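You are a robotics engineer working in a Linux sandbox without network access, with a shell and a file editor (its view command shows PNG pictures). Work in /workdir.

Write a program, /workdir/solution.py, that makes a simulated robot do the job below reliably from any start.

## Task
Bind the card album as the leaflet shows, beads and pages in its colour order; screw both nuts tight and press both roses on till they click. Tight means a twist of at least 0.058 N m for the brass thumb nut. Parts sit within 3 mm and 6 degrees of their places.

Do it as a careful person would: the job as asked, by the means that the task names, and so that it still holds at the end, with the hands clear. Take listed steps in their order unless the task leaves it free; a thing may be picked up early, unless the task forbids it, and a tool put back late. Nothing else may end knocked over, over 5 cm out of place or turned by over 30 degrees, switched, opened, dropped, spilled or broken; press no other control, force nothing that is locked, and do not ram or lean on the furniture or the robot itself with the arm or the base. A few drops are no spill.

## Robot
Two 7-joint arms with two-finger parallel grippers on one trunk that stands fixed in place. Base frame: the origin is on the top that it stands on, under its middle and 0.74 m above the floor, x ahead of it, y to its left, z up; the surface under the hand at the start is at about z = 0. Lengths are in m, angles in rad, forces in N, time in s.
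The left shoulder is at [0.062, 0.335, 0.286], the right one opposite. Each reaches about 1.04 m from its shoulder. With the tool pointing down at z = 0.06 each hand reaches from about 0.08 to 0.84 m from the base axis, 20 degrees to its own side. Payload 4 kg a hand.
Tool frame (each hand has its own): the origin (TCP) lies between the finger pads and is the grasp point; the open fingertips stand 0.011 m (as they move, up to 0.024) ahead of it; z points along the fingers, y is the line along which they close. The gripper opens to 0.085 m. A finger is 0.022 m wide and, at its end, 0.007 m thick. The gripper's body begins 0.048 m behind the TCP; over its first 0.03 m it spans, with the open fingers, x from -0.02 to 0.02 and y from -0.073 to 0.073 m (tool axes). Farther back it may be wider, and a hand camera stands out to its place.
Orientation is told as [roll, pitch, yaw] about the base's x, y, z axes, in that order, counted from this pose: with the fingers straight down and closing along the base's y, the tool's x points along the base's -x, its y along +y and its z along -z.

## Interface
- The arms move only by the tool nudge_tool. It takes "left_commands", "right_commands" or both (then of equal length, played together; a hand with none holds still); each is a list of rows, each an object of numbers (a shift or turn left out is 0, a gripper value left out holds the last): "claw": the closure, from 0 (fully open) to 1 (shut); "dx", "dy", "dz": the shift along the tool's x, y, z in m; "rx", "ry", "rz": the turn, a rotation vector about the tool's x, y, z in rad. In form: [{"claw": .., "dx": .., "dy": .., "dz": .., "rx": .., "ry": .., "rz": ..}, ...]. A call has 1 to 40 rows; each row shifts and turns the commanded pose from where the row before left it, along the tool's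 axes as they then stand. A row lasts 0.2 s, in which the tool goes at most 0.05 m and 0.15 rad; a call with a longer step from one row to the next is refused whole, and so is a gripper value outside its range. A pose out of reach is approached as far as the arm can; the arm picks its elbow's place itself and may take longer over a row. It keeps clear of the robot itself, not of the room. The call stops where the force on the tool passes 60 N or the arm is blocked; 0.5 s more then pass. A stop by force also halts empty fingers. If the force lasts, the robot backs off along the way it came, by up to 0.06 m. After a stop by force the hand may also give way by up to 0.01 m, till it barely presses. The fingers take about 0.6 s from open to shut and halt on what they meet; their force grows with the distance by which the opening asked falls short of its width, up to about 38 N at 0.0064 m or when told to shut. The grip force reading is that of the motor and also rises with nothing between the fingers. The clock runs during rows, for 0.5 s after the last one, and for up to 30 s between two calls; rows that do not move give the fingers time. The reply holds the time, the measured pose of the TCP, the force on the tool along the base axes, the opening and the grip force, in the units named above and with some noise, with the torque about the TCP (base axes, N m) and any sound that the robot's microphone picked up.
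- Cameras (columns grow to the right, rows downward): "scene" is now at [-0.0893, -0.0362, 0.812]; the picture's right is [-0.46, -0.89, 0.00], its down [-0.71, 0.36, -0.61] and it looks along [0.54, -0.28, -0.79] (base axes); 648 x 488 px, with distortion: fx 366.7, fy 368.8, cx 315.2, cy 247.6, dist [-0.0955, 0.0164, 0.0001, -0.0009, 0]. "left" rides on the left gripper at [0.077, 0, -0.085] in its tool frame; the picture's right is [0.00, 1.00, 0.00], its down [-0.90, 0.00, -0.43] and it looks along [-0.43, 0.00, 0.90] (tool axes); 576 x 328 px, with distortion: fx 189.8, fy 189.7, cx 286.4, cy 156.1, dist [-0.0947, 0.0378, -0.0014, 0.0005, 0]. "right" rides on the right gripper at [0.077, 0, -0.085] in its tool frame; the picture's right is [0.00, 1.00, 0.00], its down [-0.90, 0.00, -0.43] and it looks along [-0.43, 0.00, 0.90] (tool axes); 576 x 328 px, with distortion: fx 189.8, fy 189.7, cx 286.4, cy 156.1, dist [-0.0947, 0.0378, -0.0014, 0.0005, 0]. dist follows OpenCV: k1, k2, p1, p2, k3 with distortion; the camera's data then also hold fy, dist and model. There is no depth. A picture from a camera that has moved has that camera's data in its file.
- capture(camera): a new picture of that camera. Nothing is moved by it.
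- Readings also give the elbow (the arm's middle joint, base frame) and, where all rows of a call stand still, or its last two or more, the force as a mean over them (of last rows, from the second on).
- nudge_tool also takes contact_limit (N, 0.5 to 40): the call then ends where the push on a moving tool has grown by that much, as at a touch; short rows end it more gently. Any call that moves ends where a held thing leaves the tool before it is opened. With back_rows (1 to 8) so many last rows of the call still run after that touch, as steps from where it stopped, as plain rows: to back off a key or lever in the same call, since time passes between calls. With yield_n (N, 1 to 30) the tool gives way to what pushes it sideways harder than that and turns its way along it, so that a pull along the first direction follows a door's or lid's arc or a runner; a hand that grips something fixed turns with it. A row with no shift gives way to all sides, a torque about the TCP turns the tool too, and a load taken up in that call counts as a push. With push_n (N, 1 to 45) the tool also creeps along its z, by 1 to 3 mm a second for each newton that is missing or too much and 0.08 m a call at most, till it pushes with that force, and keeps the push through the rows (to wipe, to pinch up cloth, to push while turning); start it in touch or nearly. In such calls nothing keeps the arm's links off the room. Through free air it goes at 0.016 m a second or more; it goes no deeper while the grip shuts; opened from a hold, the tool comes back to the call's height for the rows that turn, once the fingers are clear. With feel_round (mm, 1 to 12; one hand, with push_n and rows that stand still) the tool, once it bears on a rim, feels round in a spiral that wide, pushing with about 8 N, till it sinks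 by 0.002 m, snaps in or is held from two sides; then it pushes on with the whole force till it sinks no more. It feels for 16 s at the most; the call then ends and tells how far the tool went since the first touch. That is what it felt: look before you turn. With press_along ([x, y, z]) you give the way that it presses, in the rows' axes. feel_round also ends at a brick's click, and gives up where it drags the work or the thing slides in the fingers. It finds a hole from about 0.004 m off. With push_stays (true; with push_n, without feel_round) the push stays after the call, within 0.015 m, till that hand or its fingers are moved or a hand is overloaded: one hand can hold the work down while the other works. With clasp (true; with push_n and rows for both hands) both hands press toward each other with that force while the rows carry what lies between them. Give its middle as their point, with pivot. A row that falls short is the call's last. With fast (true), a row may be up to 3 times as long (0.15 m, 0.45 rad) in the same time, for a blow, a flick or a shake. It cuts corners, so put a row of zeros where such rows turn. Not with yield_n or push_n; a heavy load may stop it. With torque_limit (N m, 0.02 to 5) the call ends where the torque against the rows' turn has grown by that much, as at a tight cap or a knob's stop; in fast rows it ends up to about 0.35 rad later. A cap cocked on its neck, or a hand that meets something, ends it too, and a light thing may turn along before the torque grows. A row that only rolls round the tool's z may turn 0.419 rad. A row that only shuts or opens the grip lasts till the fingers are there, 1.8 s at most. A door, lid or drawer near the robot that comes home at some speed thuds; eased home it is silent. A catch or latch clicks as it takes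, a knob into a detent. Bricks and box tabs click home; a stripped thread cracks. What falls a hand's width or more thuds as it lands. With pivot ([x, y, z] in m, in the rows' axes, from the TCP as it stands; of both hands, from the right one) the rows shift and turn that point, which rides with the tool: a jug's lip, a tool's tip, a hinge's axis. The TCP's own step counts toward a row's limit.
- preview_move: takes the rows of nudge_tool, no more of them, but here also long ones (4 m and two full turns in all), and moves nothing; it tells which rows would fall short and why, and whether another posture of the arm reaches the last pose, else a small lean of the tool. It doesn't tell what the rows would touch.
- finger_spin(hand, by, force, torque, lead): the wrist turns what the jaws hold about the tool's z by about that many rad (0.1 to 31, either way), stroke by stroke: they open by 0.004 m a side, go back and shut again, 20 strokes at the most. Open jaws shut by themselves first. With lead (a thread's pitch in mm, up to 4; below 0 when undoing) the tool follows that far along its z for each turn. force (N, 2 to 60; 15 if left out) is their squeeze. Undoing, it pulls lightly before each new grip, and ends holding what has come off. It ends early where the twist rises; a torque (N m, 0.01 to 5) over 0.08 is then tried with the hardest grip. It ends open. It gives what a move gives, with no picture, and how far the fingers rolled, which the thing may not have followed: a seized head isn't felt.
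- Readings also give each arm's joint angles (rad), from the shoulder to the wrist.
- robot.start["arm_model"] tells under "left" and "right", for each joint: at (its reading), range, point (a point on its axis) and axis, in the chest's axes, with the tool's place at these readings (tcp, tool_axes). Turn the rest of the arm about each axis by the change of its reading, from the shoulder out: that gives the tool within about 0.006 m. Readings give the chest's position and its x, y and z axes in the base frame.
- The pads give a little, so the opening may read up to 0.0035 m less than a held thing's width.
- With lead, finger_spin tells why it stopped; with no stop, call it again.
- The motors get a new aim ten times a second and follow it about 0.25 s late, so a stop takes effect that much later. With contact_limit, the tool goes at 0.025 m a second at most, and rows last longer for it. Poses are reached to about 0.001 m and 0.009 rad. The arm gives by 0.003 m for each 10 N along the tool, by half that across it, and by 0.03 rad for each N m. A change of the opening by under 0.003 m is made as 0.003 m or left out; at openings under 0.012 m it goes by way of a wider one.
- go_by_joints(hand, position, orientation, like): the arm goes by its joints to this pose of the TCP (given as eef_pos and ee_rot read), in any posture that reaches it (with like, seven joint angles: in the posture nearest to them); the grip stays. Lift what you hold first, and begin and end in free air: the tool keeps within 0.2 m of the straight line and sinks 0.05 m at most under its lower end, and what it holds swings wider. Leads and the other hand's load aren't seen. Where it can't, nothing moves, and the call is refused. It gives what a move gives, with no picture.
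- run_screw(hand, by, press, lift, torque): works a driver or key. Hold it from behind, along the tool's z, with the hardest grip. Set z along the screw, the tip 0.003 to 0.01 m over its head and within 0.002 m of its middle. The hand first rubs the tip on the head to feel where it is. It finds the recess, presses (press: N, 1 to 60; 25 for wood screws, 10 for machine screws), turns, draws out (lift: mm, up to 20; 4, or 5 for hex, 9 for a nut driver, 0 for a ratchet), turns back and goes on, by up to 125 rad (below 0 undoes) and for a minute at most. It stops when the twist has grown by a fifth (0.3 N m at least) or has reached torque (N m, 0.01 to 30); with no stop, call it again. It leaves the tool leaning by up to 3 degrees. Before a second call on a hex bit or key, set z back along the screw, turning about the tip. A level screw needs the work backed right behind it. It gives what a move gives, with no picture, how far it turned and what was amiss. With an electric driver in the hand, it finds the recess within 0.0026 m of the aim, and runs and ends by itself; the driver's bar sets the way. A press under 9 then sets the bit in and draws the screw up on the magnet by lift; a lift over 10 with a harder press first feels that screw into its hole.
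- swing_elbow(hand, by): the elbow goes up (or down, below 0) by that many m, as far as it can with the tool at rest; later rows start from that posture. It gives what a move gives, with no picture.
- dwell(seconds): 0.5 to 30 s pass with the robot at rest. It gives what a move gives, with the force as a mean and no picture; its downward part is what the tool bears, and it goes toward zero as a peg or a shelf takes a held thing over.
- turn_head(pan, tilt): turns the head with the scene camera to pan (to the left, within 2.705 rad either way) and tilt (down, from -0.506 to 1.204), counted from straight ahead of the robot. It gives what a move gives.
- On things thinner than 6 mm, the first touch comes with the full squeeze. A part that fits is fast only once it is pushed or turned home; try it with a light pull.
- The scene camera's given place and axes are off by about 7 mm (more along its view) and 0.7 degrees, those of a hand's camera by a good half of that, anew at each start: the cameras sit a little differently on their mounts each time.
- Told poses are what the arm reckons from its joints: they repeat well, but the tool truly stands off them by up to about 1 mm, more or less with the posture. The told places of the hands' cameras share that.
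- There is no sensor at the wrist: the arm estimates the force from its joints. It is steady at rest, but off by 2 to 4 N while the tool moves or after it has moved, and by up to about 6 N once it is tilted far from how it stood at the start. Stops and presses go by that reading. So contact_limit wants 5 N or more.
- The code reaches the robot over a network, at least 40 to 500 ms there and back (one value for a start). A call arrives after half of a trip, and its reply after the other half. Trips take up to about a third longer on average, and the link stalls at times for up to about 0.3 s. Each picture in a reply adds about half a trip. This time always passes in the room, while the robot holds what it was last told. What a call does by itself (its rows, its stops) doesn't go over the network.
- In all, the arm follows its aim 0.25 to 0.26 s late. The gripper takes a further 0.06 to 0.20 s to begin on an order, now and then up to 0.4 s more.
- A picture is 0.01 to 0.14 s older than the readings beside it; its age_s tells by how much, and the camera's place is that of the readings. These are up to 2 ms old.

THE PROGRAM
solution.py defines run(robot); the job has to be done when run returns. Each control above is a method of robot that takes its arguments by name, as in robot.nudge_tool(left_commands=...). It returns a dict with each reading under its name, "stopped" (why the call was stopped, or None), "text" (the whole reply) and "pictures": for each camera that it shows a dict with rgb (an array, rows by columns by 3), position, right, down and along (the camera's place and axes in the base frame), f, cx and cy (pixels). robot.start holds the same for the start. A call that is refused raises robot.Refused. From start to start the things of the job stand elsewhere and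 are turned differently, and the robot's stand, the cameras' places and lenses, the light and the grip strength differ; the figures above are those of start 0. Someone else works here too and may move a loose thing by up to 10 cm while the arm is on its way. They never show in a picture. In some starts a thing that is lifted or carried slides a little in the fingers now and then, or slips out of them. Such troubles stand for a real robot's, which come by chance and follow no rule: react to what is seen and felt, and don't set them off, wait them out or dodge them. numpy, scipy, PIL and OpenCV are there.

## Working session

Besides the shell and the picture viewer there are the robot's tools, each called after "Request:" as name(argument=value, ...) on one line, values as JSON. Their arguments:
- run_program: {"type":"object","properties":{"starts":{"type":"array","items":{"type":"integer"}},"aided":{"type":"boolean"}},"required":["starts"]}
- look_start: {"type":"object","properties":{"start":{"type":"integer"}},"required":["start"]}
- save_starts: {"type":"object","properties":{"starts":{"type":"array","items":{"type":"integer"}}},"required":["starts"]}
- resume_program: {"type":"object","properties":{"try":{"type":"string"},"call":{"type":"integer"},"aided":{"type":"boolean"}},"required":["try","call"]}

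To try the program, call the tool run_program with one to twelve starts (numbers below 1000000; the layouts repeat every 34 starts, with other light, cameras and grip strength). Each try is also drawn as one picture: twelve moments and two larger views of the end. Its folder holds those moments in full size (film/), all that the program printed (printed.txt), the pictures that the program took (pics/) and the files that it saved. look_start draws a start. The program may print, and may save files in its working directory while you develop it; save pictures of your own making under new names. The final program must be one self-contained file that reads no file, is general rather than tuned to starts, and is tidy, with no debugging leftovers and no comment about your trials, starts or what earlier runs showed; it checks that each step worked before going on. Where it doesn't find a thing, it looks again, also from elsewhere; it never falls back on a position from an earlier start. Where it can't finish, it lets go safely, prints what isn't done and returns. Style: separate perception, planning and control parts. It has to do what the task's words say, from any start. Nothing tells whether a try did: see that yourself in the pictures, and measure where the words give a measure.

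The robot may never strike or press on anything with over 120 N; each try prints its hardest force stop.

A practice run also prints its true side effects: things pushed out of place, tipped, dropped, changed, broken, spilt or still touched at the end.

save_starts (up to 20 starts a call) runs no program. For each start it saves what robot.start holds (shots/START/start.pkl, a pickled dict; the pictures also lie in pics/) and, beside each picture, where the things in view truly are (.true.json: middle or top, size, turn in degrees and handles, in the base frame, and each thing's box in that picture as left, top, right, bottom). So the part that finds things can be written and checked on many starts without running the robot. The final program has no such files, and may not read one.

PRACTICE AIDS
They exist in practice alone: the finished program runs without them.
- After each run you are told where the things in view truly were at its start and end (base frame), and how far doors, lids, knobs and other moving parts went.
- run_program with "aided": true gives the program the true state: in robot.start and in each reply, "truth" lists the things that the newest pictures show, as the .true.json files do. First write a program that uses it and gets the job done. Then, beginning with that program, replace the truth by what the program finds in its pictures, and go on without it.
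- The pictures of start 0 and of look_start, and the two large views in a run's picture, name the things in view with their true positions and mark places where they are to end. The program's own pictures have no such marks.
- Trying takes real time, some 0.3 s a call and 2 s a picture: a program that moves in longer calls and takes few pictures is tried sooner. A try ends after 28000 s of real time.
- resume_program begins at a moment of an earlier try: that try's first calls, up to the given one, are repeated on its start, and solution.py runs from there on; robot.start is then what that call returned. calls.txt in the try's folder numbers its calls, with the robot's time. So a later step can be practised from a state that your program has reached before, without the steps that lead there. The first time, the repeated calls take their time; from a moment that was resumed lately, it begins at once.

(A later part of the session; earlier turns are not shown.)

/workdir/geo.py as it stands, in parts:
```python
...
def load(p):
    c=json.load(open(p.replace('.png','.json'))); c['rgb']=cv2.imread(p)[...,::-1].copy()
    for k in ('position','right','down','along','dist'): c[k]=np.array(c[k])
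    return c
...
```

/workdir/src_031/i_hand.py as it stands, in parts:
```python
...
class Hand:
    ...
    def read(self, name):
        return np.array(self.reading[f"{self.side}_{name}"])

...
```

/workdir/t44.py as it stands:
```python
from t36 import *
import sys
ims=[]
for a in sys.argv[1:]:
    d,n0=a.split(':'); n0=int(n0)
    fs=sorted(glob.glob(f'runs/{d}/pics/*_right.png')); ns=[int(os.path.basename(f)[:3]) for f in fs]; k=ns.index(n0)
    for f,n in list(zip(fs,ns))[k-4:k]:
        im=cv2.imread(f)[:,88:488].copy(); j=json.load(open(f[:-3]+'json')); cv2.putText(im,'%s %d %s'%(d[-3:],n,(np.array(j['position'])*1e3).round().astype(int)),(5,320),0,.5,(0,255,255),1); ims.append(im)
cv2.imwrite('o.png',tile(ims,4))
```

View /workdir/o.png

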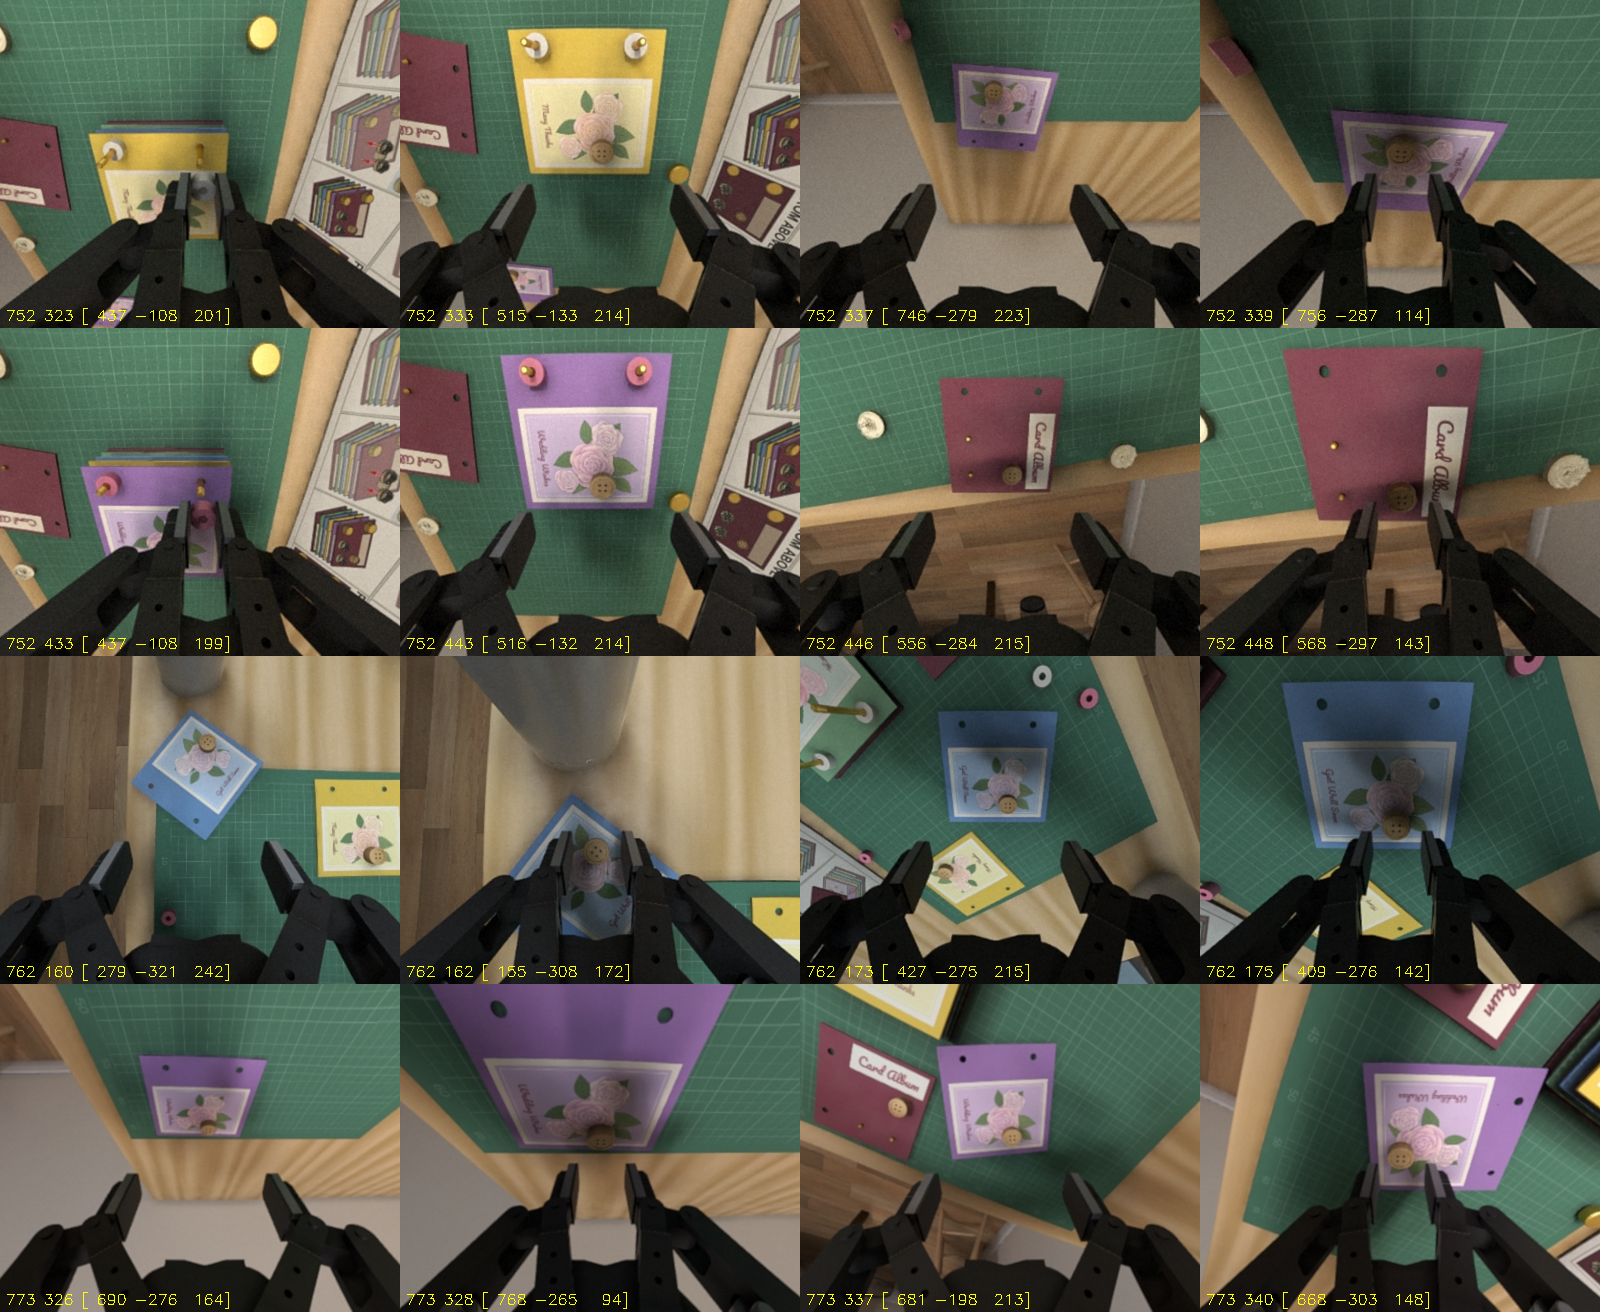

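```bash
cd /workdir; cat exp10.py; for d in runs/031_start*; do echo $d $(grep -c finger_spin $d/calls.txt); done; sed -n 424,470p runs/031_start763/calls.txt | tr '\n' ';'; grep -h -B1 -A1 GAUGE runs/*/notes.txt | cut -c1-190 | head -50; python t44.py 031_start763:474 031_start763:521
```

```text
LIMIT[1]=520
def _gauge(b,nut):
    h=b.hand; al=b.scene.album; spin=b.spins()[0]
    grip=Pose(al.pose(nut.pose(Z*(0.0055+fingertip(2*NUT.radius)))),tool_axes(al.pose.yaw+spin)); b.travel(grip.shifted(.015*Z),jaw_opening(NUT)); h.move(grip)
    a=0.
    for da in (0,.03,.05,.05):
        h.set_opening(0.0); T=[h.read('wrist_torque')[2]]; a+=da
        h.follow([grip@Pose(np.zeros(3),turn(Z*a))],rest=0); T.append(h.read('wrist_torque')[2])
        h.set_opening(.033); T.append(h.read('wrist_torque')[2])
        note('GAUGE',da,*T,'rise',T[1]-T[0],'released',T[1]-T[2])
    h.rise(TRAVEL_HEIGHT); b.inspect(spin)
def EXPERIMENT(b):
    try: b.bind(); note('DONE')
    except GaveUp as e: note('GAVEUP',e); return
    LIMIT[0]=_T[0]; _snap(b); _dump(b)
    for t in b.scene.album.fitted:
        if t.kind=='nut': _gauge(b,t)
    b.stand_clear()
runs/031_start752 18
runs/031_start760 18
runs/031_start762 18
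runs/031_start763 18
runs/031_start764 18
runs/031_start768 18
runs/031_start771 18
runs/031_start772 18
runs/031_start773 18
runs/031_start778 18
runs/031_start780 18
runs/031_start781 18
424 709.3 s nudge_tool;425 709.4 s capture;426 711.5 s nudge_tool;427 711.6 s capture;428 713.4 s nudge_tool;429 714.7 s nudge_tool;430 736.6 s finger_spin;431 737.6 s nudge_tool;432 738.5 s nudge_tool;433 760.2 s finger_spin;434 761.2 s nudge_tool;435 762.2 s nudge_tool;436 763.1 s nudge_tool;437 770.8 s nudge_tool;438 770.8 s capture;439 772.6 s nudge_tool;440 774.0 s nudge_tool;441 783.1 s finger_spin;442 784.1 s nudge_tool;443 785.0 s nudge_tool;444 786.0 s nudge_tool;445 791.2 s nudge_tool;446 791.3 s capture;447 793.1 s nudge_tool;448 794.4 s nudge_tool;449 803.6 s finger_spin;450 804.5 s nudge_tool;451 805.5 s nudge_tool;452 806.5 s nudge_tool;453 812.5 s nudge_tool;454 812.5 s capture;455 814.9 s nudge_tool;456 816.2 s nudge_tool;457 825.5 s finger_spin;458 826.5 s nudge_tool;459 827.5 s nudge_tool;460 828.4 s nudge_tool;461 834.2 s nudge_tool;462 834.3 s capture;463 836.6 s nudge_tool;464 838.0 s nudge_tool;465 854.4 s finger_spin;466 855.3 s nudge_tool;467 856.3 s nudge_tool;468 858.7 s nudge_tool;469 858.7 s capture;470 860.9 s nudge_tool;c572 p127 t1249 DONE
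c582 p127 t1259 GAUGE 0 [ 0.    0.04  0.05  0.07  0.12  0.11 -0.08 -0.14] [-0.2  0.6  0.2] snap
c583 p127 t1260   open -0.150
c593 p127 t1269 GAUGE 1 [ 0.04  0.09  0.09  0.06 -0.02  0.    0.01  0.07] [-0.1 -0.3  2.3] snap
c594 p127 t1270   open 0.040
--
c506 p121 t1063 DONE
c516 p121 t1074 GAUGE 0 [ 0.02 -0.01 -0.02 -0.05 -0.01 -0.14 -0.09  0.  ] [-1.2  0.5  0.9] snap
c517 p121 t1074   open 0.000
c527 p121 t1085 GAUGE 1 [ 0.   -0.01  0.01  0.01 -0.01  0.03  0.05  0.1 ] [-0.4  1.2 -0.5] snap
c528 p121 t1087   open -0.020
--
c552 p134 t1233 DONE
c562 p134 t1246 GAUGE 0 [-0.07 -0.01  0.01  0.02 -0.03 -0.12 -0.07 -0.03] [-0.9  2.5 -1.4] snap
c563 p134 t1247   open -0.040
c573 p134 t1258 GAUGE 1 [0.1  0.19 0.18 0.13 0.19 0.09 0.09 0.16] [ 0.7  1.1 -0.9] snap
c574 p134 t1260   open 0.090
--
c524 p128 t1079 DONE
c534 p128 t1088 GAUGE 0 [-0.01 -0.06 -0.12 -0.06 -0.03  0.03 -0.05 -0.03] [-1.1 -0.1  0. ] snap
c535 p128 t1089   open -0.030
c545 p128 t1098 GAUGE 1 [-0.15 -0.07 -0.08 -0.01 -0.08 -0.09 -0.05  0.  ] [-0.6  1.  -0.1] snap
c546 p128 t1100   open -0.090
--
c635 p164 t1493 DONE
c645 p164 t1508 GAUGE 0 [ 0.    0.07  0.07  0.13  0.17 -0.04 -0.01 -0.06] [-0.8 -1.   1. ] snap
c646 p164 t1509   open -0.050
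c656 p164 t1522 GAUGE 1 [-0.12  0.05  0.14  0.04 -0.15 -0.12 -0.11 -0.02] [ 0.1 -0.5  0.1] snap
c657 p164 t1523   open -0.110
--
c535 p124 t1316 DONE
c545 p124 t1331 GAUGE 0 [0.   0.03 0.01 0.06 0.05 0.03 0.12 0.19] [-0.9 -2.   1. ] snap
c546 p124 t1332   open 0.160
c556 p124 t1344 GAUGE 1 [0.02 0.05 0.12 0.11 0.14 0.16 0.16 0.15] [-0.7 -1.4 -0.1] snap
c557 p124 t1346   open 0.060
--
c529 p123 t1226 DONE
c539 p123 t1239 GAUGE 0 [ 0.04  0.03  0.07  0.03  0.04 -0.07 -0.07 -0.02] [-0.5 -1.2  0.1] snap
c540 p123 t1240   open -0.020
c550 p123 t1252 GAUGE 1 [ 0.07  0.17  0.11  0.12  0.13  0.17  0.05 -0.06] [ 0.1 -2.4  1.1] snap
c551 p123 t1253   open -0.190
--
c528 p125 t1196 DONE
c538 p125 t1209 GAUGE 0 [ 0.03  0.   -0.03 -0.02 -0.06 -0.02  0.01  0.05] [-1.6  1.9 -0.3] snap
c539 p125 t1210   open 0.040
c549 p125 t1222 GAUGE 1 [ 0.16  0.21  0.2   0.18  0.22  0.21  0.09 -0.09] [-0.2  0.4 -2. ] snap
c550 p125 t1225   open -0.060
--
c516 p128 t1058 DONE
c526 p128 t1069 GAUGE 0 [0.06 0.11 0.17 0.18 0.21 0.1  0.02 0.  ] [ 0.9  1.  -0.7] snap
```

View /workdir/o.png

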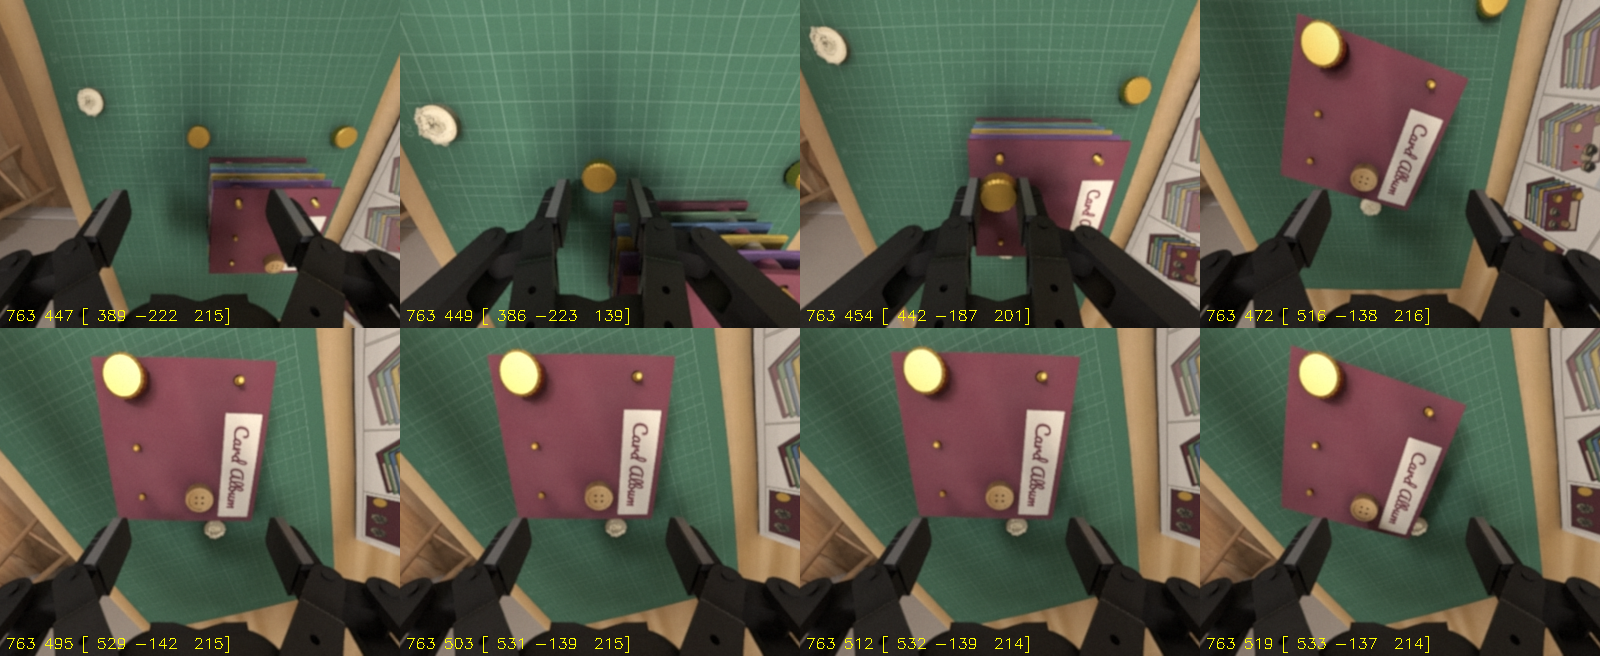

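```bash
cd /workdir; grep -h " twist " runs/02[2-7]*/notes.txt | grep -v " None " | cut -c1-200 | head -8; python - <<'E'
import glob,pickle,re
from collections import Counter
C=Counter(); turns=[]
for f in sorted(glob.glob('runs/02[0-7]*/notes.txt')):
    L=open(f).read().split('\n')
    for i,l in enumerate(L):
        if ' twist ' in l and 'stop:' not in l and 'rose' in l:
            a=next((x for x in L[i:i+6] if ' album ' in x),None)
            if a: turns.append((round(float(a.split(']')[1].split()[0]),1),f.split('/')[1]))
print(len(turns),sorted(turns))
f=sorted(glob.glob('runs/025*/dev.pkl'))[0]
for l in pickle.load(open(f,'rb'))['log']:
    if l[1]=='finger_spin' and l[3].get('stopped'): print(l[2],l[3]['text'][:900]); break
E
grep -h "GAUGE" runs/02[3-7]*/notes.txt | tail -32 | cut -c1-120
```

```text
c484 p114 t1151   stop: finger_spin the twist at the wrist rose to the torque asked for [0.5094, -0.1845, 0.1031] [-0.5, -0.9, 0.3]
c484 p114 t1151 twist 3.000 0.838 2 the twist at the wrist rose to the torque asked for  [-0.7913  0.483  -0.3495] 0.038
c550 p123 t1426   stop: finger_spin the twist at the wrist rose to the torque asked for [0.5096, -0.1123, 0.1027] [-0.6, -1.7, 0.0]
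c550 p123 t1426 twist 3.000 1.222 3 the twist at the wrist rose to the torque asked for  [-0.2168  0.1416 -0.2945] 0.038
c448 p103 t929   stop: finger_spin the twist at the wrist rose to the torque asked for [0.5112, -0.1879, 0.1027] [-1.1, 0.0, -0.8]
c448 p103 t929 twist 3.000 0.838 2 the twist at the wrist rose to the torque asked for  [ 0.8416  0.0199 -0.0495] 0.037
c514 p112 t1184   stop: finger_spin the twist at the wrist rose to the torque asked for [0.5086, -0.1152, 0.1031] [0.0, 0.5, 0.0]
c514 p112 t1184 twist 3.000 1.204 3 the twist at the wrist rose to the torque asked for  [0.0227 0.6663 0.0645] 0.037
54 [(-156.2, '021_start438'), (-81.1, '021_start430'), (-34.9, '021_start441'), (-23.1, '021_start439'), (-5.1, '021_start433'), (-4.0, '021_start428'), (-2.8, '025_start569'), (-2.5, '021_start420'), (-2.2, '021_start422'), (-1.3, '022_start500'), (-1.0, '025_start556'), (-0.9, '022_start484'), (-0.7, '022_start486'), (-0.6, '022_start482'), (-0.6, '025_start574'), (-0.3, '025_start576'), (-0.3, '025_start577'), (-0.2, '022_start492'), (-0.2, '025_start556'), (-0.2, '025_start564'), (-0.2, '025_start568'), (-0.1, '020_start439'), (-0.1, '022_start476'), (-0.1, '022_start477'), (-0.1, '022_start486'), (-0.1, '025_start558'), (-0.0, '020_start430'), (0.0, '020_start430'), (0.0, '020_start438'), (0.0, '020_start439'), (0.0, '022_start476'), (0.0, '022_start477'), (0.0, '022_start482'), (-0.0, '022_start484'), (-0.0, '022_start485'), (0.0, '022_start485'), (0.0, '022_start492'), (-0.0, '022_start493'), (0.0, '022_start493'), (-0.0, '022_start499'), (0.0, '022_start499'), (0.0, '025_start547'), (-0.0, '025_start548'), (0.0, '025_start548'), (0.0, '025_start558'), (0.0, '025_start559'), (0.0, '025_start559'), (0.0, '025_start564'), (0.0, '025_start568'), (0.0, '025_start569'),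 (0.0, '025_start577'), (0.1, '020_start438'), (0.1, '025_start574'), (0.6, '025_start576')]
{'hand': 'right', 'by': 3.0, 'force': 15, 'torque': 0.08, 'lead': 1.0} t: 965.6
left_eef_pos: [0.4002, 0.1305, 0.5284]
left_ee_rot: [-0.004, -0.004, 0.0]
left_wrist_force: [-1.2, 2.4, -0.5]
left_mean force: [-1.18, 2.36, -0.42]
left_wrist_torque: [-0.62, -0.18, 0.02]
left_gripper_width: 0.0851
left_gripper_force: 0.0
left_joint angles: [0.515, 0.278, -0.021, 0.805, 0.005, 2.054, 2.609]
left_elbow: [0.163, 0.278, 0.6911]
right_eef_pos: [0.5006, -0.1806, 0.1023]
right_ee_rot: [0.0, 0.0, -1.473]
right_wrist_force: [0.1, -2.9, 1.2]
right_mean force: [-0.13, -2.89, 1.07]
right_wrist_torque: [0.41, 0.07, 0.08]
right_gripper_width: 0.0373
right_gripper_force: 0.1
right_joint angles: [0.08, 0.646, -0.372, 1.726, 0.3, 0.827, 1.079]
right_elbow: [0.3109, -0.316, 0.623]
chest position: [0.0001, 0.0, 0.2857]
chest axes: [[1.0, 0.0, 0.0], [0.0, 1.0, 0.0], [0.0, 0.0, 1.0]]
head pan, tilt: [-0.415, 0.937]
fingers rolled: 1.222
strokes: 3
stopped: the twist at the wrist ro
```

```bash
cd /workdir; python - <<'E'
import glob,pickle
from collections import Counter
C=Counter()
for f in sorted(glob.glob('runs/*/dev.pkl')):
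    try: d=pickle.load(open(f,'rb'))
    except Exception: continue
    for l in d['log']:
        if l[1]=='finger_spin': C[(f.split('/')[1][:3],l[2].get('force'),l[2].get('torque'),l[2]['by']>0,l[3].get('stopped'))]+=1
for k,v in C.items(): print(k,v)
E
ls runs | grep -E '^02[1346-7]' | tr '\n' ' '; for e in 11 12 13 14 15; do echo "--- $e"; cat exp$e.py | cut -c1-220; done
```

```text
('014', 15, 0.075, True, None) 15
('015', 15, 0.07, True, None) 1
('015', 8, 0.09, True, None) 1
('016', 8, 0.075, True, None) 12
('016', 8, 0.075, True, 'the twist at the wrist rose to the torque asked for') 1
('016', 15, 0.075, True, None) 2
('016', 15, 0.075, True, 'the twist at the wrist rose to the torque asked for') 1
('019', 15, 0.08, True, None) 62
('019', 15, 0.08, True, 'the twist at the wrist rose to the torque asked for') 12
('019', 15, 0.13, True, None) 10
('019', 15, 0.13, True, 'the twist at the wrist rose to the torque asked for') 2
('019', 15, 0.1, True, None) 10
('019', 15, 0.1, True, 'the twist at the wrist rose to the torque asked for') 2
('021', 15, 0.08, True, None) 93
('021', 15, 0.08, True, 'the twist at the wrist rose to the torque asked for') 8
('022', 15, 0.08, True, None) 128
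('022', 15, 0.08, True, 'the twist at the wrist rose to the torque asked for') 16
('025', 15, 0.08, True, None) 160
('025', 15, 0.08, True, 'the twist at the wrist rose to the torque asked for') 20
021_start411 021_start412 021_start420 021_start422 021_start423 021_start428 021_start430 021_start433 021_start438 021_start439 021_start440 021_start441 023_start477 023_start500 024_start438 024_start482 024_start500 026_start3 026_start551 027_start17 027_start23 --- 11
LIMIT[1]=900
def EXPERIMENT(b):
    global LONGEST_SPIN
    b.make_ready(); b.explore(); b.straighten(); spin=b.spins()[0]; b.inspect(spin); al=b.scene.album
    b.fetch('nut',[spin]); nut=Thing('nut',Pose(POSTS[0]+Z*.068))
    LONGEST_SPIN=31
    ok=b.put_on(nut.pose,spin); note('PUT',ok); al.fitted.append(nut)
    LONGEST_SPIN=5.7
    note('SEATED',al.is_seated(b.inspect(spin),nut,0.007))
    b.tighten(nut); note('DONE'); b.stand_clear()
--- 12
LIMIT[1]=1200
--- 13
LIMIT[1]=2500
_release=Handler.release; _LAST=[None]
def _spyrelease(self):
    _LAST[0]=self.hand.pose@self.held.pose; _release(self)
Handler.release=_spyrelease
def _flip(t): return t.pose@Pose(Z*t.shape.height,turn(X*np.pi))
def _truth(b,kind,place):
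    T=[t for l in _LOG[-3:] for t in l[3].get('truth',[]) if kind in str(t.get('name'))]
    note('TRUTH',str(T)[:900])
def _shots(b,t,n):
    y0=lean_and_yaw(b.hand.pose.R)[1]
    for k in range(n):
        pose=viewpoint(tool_axes(y0+k*1.1*(1 if b.hand.joints[6]<0 else -1)),t.middle,TRAVEL_HEIGHT,0.1)
        if b.travel(pose,FULL_OPENING): b.hand.look(); note('SHOT',t.kind,t.middle,t.pose.R[:,2])
    _truth(b,t.kind,t.middle)
def _turn(b,kind):
    al=b.scene.album; t=b.choose(kind,[],False); t=b.examine(t,b.first_grasp(t)[0])
    b.bring_near(t); t=b.scene.loose[-1]; t=b.examine(t,b.first_grasp(t)[0]); t.pose=_flip(t); note('LIE')
    for step in range(4):
        b.straighten(); _LAST[0]=None; b.bring_near(t)
        if _LAST[0] is None: note('NOT TURNED'); return
        axis=_LAST[0].R[:,2]; t=b.scene.loose[-1]; note('TURNED',kind,step,axis)
        _shots(b,t,3)
        t=b.examine(t,None)
        if t is None or t.kind!=kind: note('NOT SEEN',t and t.kind)
        if t is None: return
        t.kind=kind
        if step==1: axis=-axis
        if t.pose.R[:,2]@axis<0: t.pose=_flip(t)
        note('NOW',t.pose.R[:,2]); _dump(b)
def _page_on(b,off):
    al=b.scene.album
    parts=[t for t in b.scene.loose if isinstance(t.shape,Round) and b.is_ready(t)]
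    b.fetch('blue page',SPINS); held=b.held
    for r in sorted(parts,key=lambda t:(t.kind!='rose',np.linalg.norm(t.middle[:2]-[.5,-.25]))):
        for yaw in YAWS[::3]:
            board=Pose.level(*r.middle[:2],MAT_TOP+r.shape.height+.001,yaw)@Pose(-np.array(off))
            others=[o for o in b.scene.loose+al.things() if o is not r]
            rel=Relief(b.scene,[x for o in others for x in o.bodies(.003)])
            if rel.clearance(board.at_height(MAT_TOP+.001)(underside(PAGE)))>0 and b.route(board@held.pose.inverse()):
                b.travel(board@held.pose.inverse()); b.release(); note('LAID',r.kind,board.p,yaw); b.search(); _truth(b,'blue',None)
                note('LOOSE',[(t.kind,t.middle,round(np.degrees(t.pose.tilt))) for t in b.scene.loose if t.kind=='blue page']); return
    note('no place'); b.set_down(0.0)
def EXPERIMENT(b):
    b.make_ready(); b.explore(); b.straighten(); _snap(b)
    for job in (lambda:_turn(b,'nut'),lambda:_turn(b,'rose'),lambda:_page_on(b,[-.012,.012,0]),lambda:(b.fetch('blue page',SPINS),b.set_down(0.0))):
        try: job()
        except Exception: note(traceback.format_exc())
        _snap(b); _dump(b)
    for k in range(3):
        try:
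            b.fetch('rose',SPINS); p=b.parking(0.0,()); b.travel(Pose(p.p,tool_axes(lean_and_yaw(p.R)[1],0.5)).at_height(.12)); b.hand.set_opening(.05); b.held=None; note('DROPPED'); b.search(); _snap(b)
            for t in [t for t in b.scene.loose if t.kind=='rose']: note('ROSE',t.middle)
            t=nearest([t for t in b.scene.loose if t.kind=='rose'],p.p); t=b.examine(t,None); _shots(b,t,1)
        except Exception: note(traceback.format_exc())
        _dump(b)
--- 14
LIMIT[1]=2500
_lc=landing_cost
def _upset(b,steps):
    global landing_cost
    t=b.choose('nut',[],False); t=b.examine(t,b.first_grasp(t)[0])
    if not b.is_ready(t) or t.middle[1]>-.08:
        b.bring_near(t); t=b.scene.loose[-1]; t=b.examine(t,b.first_grasp(t)[0])
    b.scene.loose=[o for o in b.scene.loose if o.kind!='nut' or o is t]
    landing_cost=lambda thing,tilt:_lc(thing,np.pi-tilt)
    try:
        for k in range(steps):
            b.straighten(); b.bring_near(t); t=b.scene.loose[-1]; t=b.examine(t,None); note('UPSET',k,t.kind,t.pose.R[:,2])
            if k==0:
                for j in range(2):
                    t=b.examine(t,None); note('AGAIN',t.kind,t.pose.R[:,2])
    finally: landing_cost=_lc
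    place=t.middle; choose=b.choose
    b.choose=lambda kind,tried,mis: (lambda o: o if o is not None and sum(np.linalg.norm(o.middle-p)<.02 for p in tried)<2 else None)(nearest([o for o in b.scene.loose if o.kind=='nut'],place,.12))
    try: b.fetch('nut',SPINS); note('FETCHED',b.held.pose.R[:,2]); b.set_down(0.0); b.examine(b.scene.loose[-1],None)
    finally: del b.choose
_ex=Handler.examine
def _spyex(self,*a):
    t=_ex(self,*a); note('   axis',t and t.pose.R[:,2]); return t
Handler.examine=_spyex
def _page_on(b,off):
    al=b.scene.album
    b.fetch('yellow page',SPINS); held=b.held
    parts=[t for t in b.scene.loose if isinstance(t.shape,Round) and b.is_ready(t)]
    for r in sorted(parts,key=lambda t:(t.kind!='rose',np.linalg.norm(t.middle[:2]-[.5,-.25]))):
        for yaw in YAWS[::3]:
            board=Pose.level(*r.middle[:2],MAT_TOP+r.shape.height+.001,yaw)@Pose(-np.array(off))
            others=[o for o in b.scene.loose+al.things() if o is not r]
            rel=Relief(b.scene,[x for o in others for x in o.bodies(.003)])
            if rel.clearance(board.at_height(MAT_TOP+.001)(underside(PAGE)))>0 and b.route(board@held.pose.inverse()):
                b.travel(board@held.pose.inverse()); b.release(); note('LAID',r.kind,board.p,yaw); b.search()
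                note('LOOSE',[(t.kind,t.middle,round(np.degrees(t.pose.tilt))) for t in b.scene.loose if t.kind=='yellow page']); return
    note('no place'); b.set_down(0.0)
def EXPERIMENT(b):
    b.make_ready(); b.explore(); b.straighten(); _snap(b)
    for job in (lambda:_upset(b,2),lambda:_page_on(b,[.014,-.004,0]),lambda:(b.fetch('yellow page',SPINS),note('GOT'),b.set_down(0.0))):
        try: job()
        except Exception: note(traceback.format_exc())
        _snap(b); _dump(b)
--- 15
LIMIT[1]=2500
def EXPERIMENT(b):
    b.make_ready(); b.explore(); b.straighten(); _snap(b)
    def hard(t): return isinstance(t.shape,Round) and not b.planner.grasps(t,YAWS,LEANS,0.0)
    for t in [t for t in b.scene.loose if hard(t)]:
        place=t.middle; kind=t.kind; note('HARD',kind,place)
        allowed=[]
        b.choose=lambda kind,tried,mis: (lambda o: o if o is not None and sum(np.linalg.norm(o.middle-p)<.02 for p in tried)<2 else None)(
            next((o for o in b.scene.loose if o.kind==kind and o.score==0.0 and o is b.scene.loose[-1]),None) or nearest([o for o in b.scene.loose if o.kind==kind],place,.11))
        try: b.fetch(kind,SPINS); note('FETCHED',b.held.pose.R[:,2]); b.set_down(0.0); b.examine(b.scene.loose[-1],None)
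        except Exception: note(traceback.format_exc())
        del b.choose; _snap(b); _dump(b)
```

```bash
cd /workdir; cmp solution.py /tmp/final_031.py && cmp solution.py runs/031_start763/solution.py && echo same; wc -l solution.py; ls runs | tail -15; grep -n "finger_spin" solution.py
```

```text
same
2098 solution.py
029_start711
030_start690
030_start703
031_start752
031_start760
031_start762
031_start763
031_start764
031_start768
031_start771
031_start772
031_start773
031_start778
031_start780
031_start781
1538:            stopped = self.call("finger_spin", hand=self.side, by=angle / calls, force=15, torque=NUT_TORQUE,
```

```bash
cd /workdir; cat runs/031_start763/printed.txt | tail -60; ls runs/031_start763; tail -90 runs/031_start763/calls.txt | cut -c1-200
```

```text
The album is bound: both nuts came tight and both roses clicked.
calls.txt
film
film.png
pics
printed.txt
solution.py
482 873.6 s nudge_tool
483 895.5 s finger_spin
484 896.5 s nudge_tool
485 897.5 s nudge_tool
486 919.2 s finger_spin
487 920.1 s nudge_tool
488 921.1 s nudge_tool
489 951.8 s finger_spin
490 952.8 s nudge_tool
491 953.7 s nudge_tool
492 954.7 s nudge_tool
493 955.7 s nudge_tool
494 962.9 s nudge_tool
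495 962.9 s capture
496 964.6 s nudge_tool
497 966.0 s nudge_tool
498 987.6 s finger_spin
499 988.5 s nudge_tool
500 989.5 s nudge_tool
501 1011.2 s finger_spin
502 1012.2 s nudge_tool
503 1013.2 s nudge_tool
504 1014.1 s nudge_tool
505 1021.8 s nudge_tool
506 1021.8 s capture
507 1023.3 s nudge_tool
508 1024.8 s nudge_tool
509 1034.0 s finger_spin
510 1035.0 s nudge_tool
511 1035.9 s nudge_tool
512 1036.9 s nudge_tool
513 1042.1 s nudge_tool
514 1042.1 s capture
515 1044.3 s nudge_tool
516 1045.8 s nudge_tool
517 1055.3 s finger_spin
518 1056.3 s nudge_tool
519 1057.2 s nudge_tool
520 1058.2 s nudge_tool
521 1063.4 s nudge_tool
522 1063.4 s capture
523 1065.1 s nudge_tool
524 1066.5 s nudge_tool
525 1075.7 s finger_spin
526 1076.6 s nudge_tool
527 1077.6 s nudge_tool
528 1078.6 s nudge_tool
529 1083.9 s nudge_tool
530 1084.0 s capture
531 1085.5 s nudge_tool
532 1086.9 s nudge_tool
533 1101.0 s finger_spin
534 1101.9 s nudge_tool
535 1102.9 s nudge_tool
536 1106.5 s nudge_tool
537 1106.5 s capture
538 1108.3 s nudge_tool
539 1108.3 s capture
540 1111.0 s nudge_tool
541 1111.0 s capture
542 1113.0 s nudge_tool
543 1114.3 s nudge_tool
544 1115.7 s nudge_tool
545 1117.5 s nudge_tool
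546 1117.5 s capture
547 1118.6 s nudge_tool
548 1119.9 s nudge_tool
549 1121.2 s nudge_tool
550 1122.4 s nudge_tool
551 1123.3 s nudge_tool
552 1124.5 s nudge_tool
553 1124.6 s capture
554 1127.0 s nudge_tool
555 1127.1 s capture
556 1129.5 s nudge_tool
557 1129.6 s capture
558 1131.6 s nudge_tool
559 1132.9 s nudge_tool
560 1134.3 s nudge_tool
561 1136.5 s nudge_tool
562 1136.5 s capture
563 1137.5 s nudge_tool
564 1138.7 s nudge_tool
565 1140.1 s nudge_tool
566 1141.5 s nudge_tool
567 1142.7 s nudge_tool
568 1143.6 s nudge_tool
569 1146.1 s nudge_tool
570 1146.2 s capture
571 1148.2 s nudge_tool
```

```bash
cd /workdir; sed -n 1515,1560p solution.py; grep -n "NUT_TORQUE\|def .*nut\|def .*tight" solution.py
```

```text
    def circle_down(self, start, end, radius=0.0008):
        """Goes down between these heights in small circles, so that a bore finds its way over a step."""
        centre, heights = self.command, np.arange(start, end, -0.0002)
        circling = [centre.at_height(height).shifted(radius * turn(Z * 1.1 * row) @ X)
                    for row, height in enumerate(heights)]
        return self.follow(circling + [centre.at_height(end)])

    def approach(self, goal, points=np.zeros((1, 3)), tolerance=0.0007):
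        """Comes down to the goal, and again with a better aim if these tool points stand beside their places."""
        aim = goal
        self.move(aim)
        for _ in range(3):
            error = (goal(points) - self.pose(points)) * [1, 1, 0]
            if np.linalg.norm(error, axis=1).max() < tolerance:
                break
            aim = aim.shifted(0.5 * error.mean(0))
            self.follow([aim.shifted(0.005 * Z), aim])

    def twist(self, angle):
        """Screws the nut between the jaws on by this angle at most, and opens; returns whether it came tight."""
        centre, calls = self.command.p, int(np.ceil(angle / LONGEST_SPIN))
        for _ in range(calls):
            stopped = self.call("finger_spin", hand=self.side, by=angle / calls, force=15, torque=NUT_TORQUE,
                                lead=NUT_PITCH)
            self.set_opening(jaw_opening(NUT))
            if stopped:
                return "twist" in stopped
            self.move(Pose(centre, self.command.R).at_height(self.command.p[2]))
        return False

    def set_opening(self, opening):
        self.follow([], opening, rest=2)

    def look(self):
        picture = self.robot.capture(camera=self.side)["pictures"][self.side]
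        return View(picture, self.pose, self.opening, self.mount, self.gains)


# ======================================================================================
# Control: the job
# ======================================================================================

GRIP_LIFT = 0.0006  # a thing rises by so much as the fingers squeeze it
LEFT_HAND_REST = np.array([0.40, 0.13, 0.53])
SURVEY = [Pose(np.array(place), tool_axes(np.radians(yaw), lean)) for *place, yaw, lean in (
1434:NUT_TORQUE = 0.08  # N m; 0.058 counts as tight
1538:            stopped = self.call("finger_spin", hand=self.side, by=angle / calls, force=15, torque=NUT_TORQUE,
1983:    def start_nut(self, seat, spin):
1994:    def tighten(self, nut):
```

```bash
cd /workdir; sed -n '/def fit_nut/,/def press_rose/p' solution.py | head -170; ls src; cat build.py | head -60
```

```text
a_base.py
b_shapes.py
c_view.py
d_boards.py
e_parts.py
f_scene.py
g_kinematics.py
h_planner.py
i_hand.py
j_job.py
import glob,sys,pickle,base64,zlib,re
a=sys.argv[1:]
s=''.join(open(f).read() for f in sorted(glob.glob('/workdir/src/[a-z]_*.py')))
if 'final' in a:
    import ast
    L=s.split('\n'); drop=set()
    for n in ast.walk(ast.parse(s)):
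        if isinstance(n,ast.Expr) and L[n.lineno-1].strip().startswith('note('): drop|=set(range(n.lineno-1,n.end_lineno))
    s='\n'.join(l for i,l in enumerate(L) if i not in drop); assert 'note(' not in s
else:
    s+=open('/workdir/footer.py').read()
    for x in a:
        if x.endswith('.py'): s+=open(x).read()
        if ':' in x:
            run,c=x.split(':'); st=pickle.load(open(f'/workdir/runs/{run}/dev.pkl','rb'))['states'][int(c)]
            s+='RESUME = %r\n'%base64.b64encode(zlib.compress(pickle.dumps(st)))
open('/workdir/solution.py','w').write(s); compile(s,'s','exec')
```

```bash
cd /workdir; sed -n 1925,2098p solution.py
```

```text
            held.pose = fit.pose
            return held.pose.tilt < 0.2
        return False

    def over_seat(self, seat, height, spin):
        """The tool's pose that holds the thing level over its seat, at this height in the album."""
        album, held = self.scene.album, self.held
        goal = album.pose @ seat.at_height(height)
        if isinstance(held.shape, Board):
            return goal @ held.pose.inverse()
        axes = tool_axes(album.pose.yaw + spin)
        axes = turn_onto(axes @ held.pose.R[:, 2], Z) @ axes
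        return Pose(goal.p - axes @ held.pose.p, axes)

    def hover(self, seat, height, spin):
        """Brings the held thing beside its pins and looks; returns the picture if the thing sits well."""
        shape = self.held.shape
        aside = self.scene.album.pose.R @ X * (0.022 if isinstance(shape, Board) else shape.radius)
        arrived = self.travel(self.over_seat(seat, height, spin).shifted(aside))
        view = self.hand.look() if self.still_holds() and arrived else None
        return view if view and self.measure_held(view) else None

    def line_up(self, seat, tip, spin):
        """Brings the held thing just over pins whose tips are at this height; returns whether it is there."""
        hand, album, board = self.hand, self.scene.album, isinstance(self.held.shape, Board)
        view = self.hover(seat, tip + 0.008, spin)
        if view is None:
            return False
        view = view.without(Thing(self.held.kind, view.tool @ self.held.pose).bodies(0.0005) + album.caps())
        pins = Stud(seat.p) if self.held.kind == "rose" else album.posts()
        if not album.refine(view, pins) and not album.is_in_place(view):
            return False
        goal = self.over_seat(seat, tip + 0.003, spin)
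        hand.approach(goal, self.held.pose(POSTS if board else np.zeros((1, 3))))
        return True

    def sink_to(self, depth, seat, spin):
        """Lowers the held thing this far past the posts' tips; returns whether it went."""
        hand = self.hand
        went = hand.press_down(self.over_seat(seat, POST_TOP - depth, spin).p[2], TOUCH)
        if went and isinstance(self.held.shape, Board):
            self.measure_held(hand.look())
            holes = (hand.pose @ self.held.pose)(POSTS)[:, 2] - MAT_TOP - POST_TOP
            return holes.max() < 0.004 - depth
        return went

    def thread(self, seat, spin):
        """Slides the held bead or board down the posts; returns whether it has reached its seat."""
        if not self.sink_to(0.0065, seat, spin):
            return False
        step = self.over_seat(seat, POST_TOP - THREAD_LENGTH, spin).p[2]
        self.hand.circle_down(step + 0.001, step - 0.003)
        if not self.sink_to(min(0.0145, POST_TOP - seat.p[2] + 0.001), seat, spin):
            return False
        handle = (self.hand.pose @ self.held.pose)(BUTTON * isinstance(self.held.shape, Board))
        seated = self.hand.pose.p[2] - handle[2] + MAT_TOP + seat.p[2]
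        return self.hand.press_down(seated - 0.001, 8.0)

    def start_nut(self, seat, spin):
        """Sets the held nut on its post and gives it its first turns; returns whether it went on."""
        hand, tip = self.hand, self.over_seat(seat, POST_TOP, spin).p[2]
        hand.lower_gently(tip - 0.007, 5.0)
        if hand.pose.p[2] > tip - 0.0025:
            hand.circle_down(tip, tip - 0.0035)
        if hand.pose.p[2] > tip - 0.0025:
            return False
        hand.twist(17.0)
        return True

    def tighten(self, nut):
        """Screws a started nut down till it is tight, with a look at the album between the turns."""
        album, hand = self.scene.album, self.hand
        for angle in (11.0,) + (3.0,) * 7:
            self.straighten()
            spin = self.spins()[0]
            place = album.pose(nut.pose(Z * (0.0055 + fingertip(2 * NUT.radius))))
            grip = Pose(place, tool_axes(album.pose.yaw + spin))
            if self.travel(grip.shifted(0.015 * Z), jaw_opening(NUT)):
                hand.lower_gently(grip.p[2])
                tight = hand.pose.p[2] < grip.p[2] + 0.003 and hand.twist(angle)
                hand.rise(TRAVEL_HEIGHT)
                if album.is_seated(self.inspect(spin), nut) and tight:
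                    return
        raise GaveUp("a nut could not be screwed tight")

    def press_on(self, seat, spin):
        """Presses the held rose onto its stud; returns whether it clicked."""
        hand, home = self.hand, self.over_seat(seat, seat.p[2], spin).p[2]

        def clicked():
            return "snap" in hand.heard or "click" in hand.heard

        def on_stud():
            return hand.pose.p[2] < home + STUD_HEIGHT / 2

        hand.heard = ""
        hand.lower_gently(home - 0.002, 5.0)
        if not clicked() and not on_stud():
            hand.follow([], rest=10, push_n=30, feel_round=3)
        for force in (15, 28, 40):
            if not clicked() and on_stud():
                hand.lower_gently(home - 0.018, force)
        return clicked()

    def put_on(self, seat, spin):
        """Fits the held thing to the album and lets go of it; returns whether it did."""
        kind = self.held.kind
        fit = {"nut": self.start_nut, "rose": self.press_on}.get(kind, self.thread)
        tip = seat.p[2] + STUD_HEIGHT if kind == "rose" else POST_TOP
        if isinstance(self.held.shape, Board) and not self.hover(seat, tip + 0.05, spin):
            return False
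        for _ in range(3):
            if not self.line_up(seat, tip, spin):
                break
            if fit(seat, spin):
                self.release()
                return True
            self.hand.rise(TRAVEL_HEIGHT, step=0.008)
        return False

    def add(self, kind, index):
        """Fetches the first or second thing of a kind, puts it on and sees that it is there."""
        album = self.scene.album
        for _ in range(5):
            self.straighten()
            spins, thing = self.spins(), Thing(kind, album.seat(kind, index))
            self.fetch(kind, spins)
            if self.put_on(thing.pose, spins[0]):
                album.fitted.append(thing)
                if album.is_seated(self.inspect(spins[0]), thing, 0.007 if kind == "nut" else 0.003):
                    return self.tighten(thing) if kind == "nut" else None
                album.fitted.pop()
                self.recover(kind, album.pose.p)
            elif self.still_holds():
                self.set_down()
            self.inspect(spins[0])
        raise GaveUp(f"the {kind} could not be fitted")

    def bind(self):
        self.make_ready()
        order = self.explore()
        self.steps = [(kind, index) for kind in order + ["front cover", "nut", "rose"]
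                      for index in range(1 if isinstance(SHAPES[kind], Board) else 2)]
        self.straighten()
        self.inspect(self.spins()[0])
        self.work()

    def work(self):
        while self.steps:
            self.add(*self.steps[0])
            self.steps.pop(0)

    def stand_clear(self):
        """Sets down what the hand may still hold, and lifts it well clear."""
        if self.held:
            with contextlib.suppress(GaveUp):
                self.set_down()
        if self.held:
            self.hand.lower_gently(MAT_TOP)
            self.release()
        self.hand.rise(max(self.hand.pose.p[2], 0.22))


def run(robot):
    binder = Binder(robot)
    try:
        binder.bind()
    except (GaveUp, robot.Refused) as reason:
        left = ", ".join(kind for kind, _ in binder.steps) if binder.steps else "the whole album"
        print(f"Not finished, as {reason}. Not done: {left}.")
    else:
        print("The album is bound: both nuts came tight and both roses clicked.")
    with contextlib.suppress(robot.Refused):
        binder.stand_clear()
```

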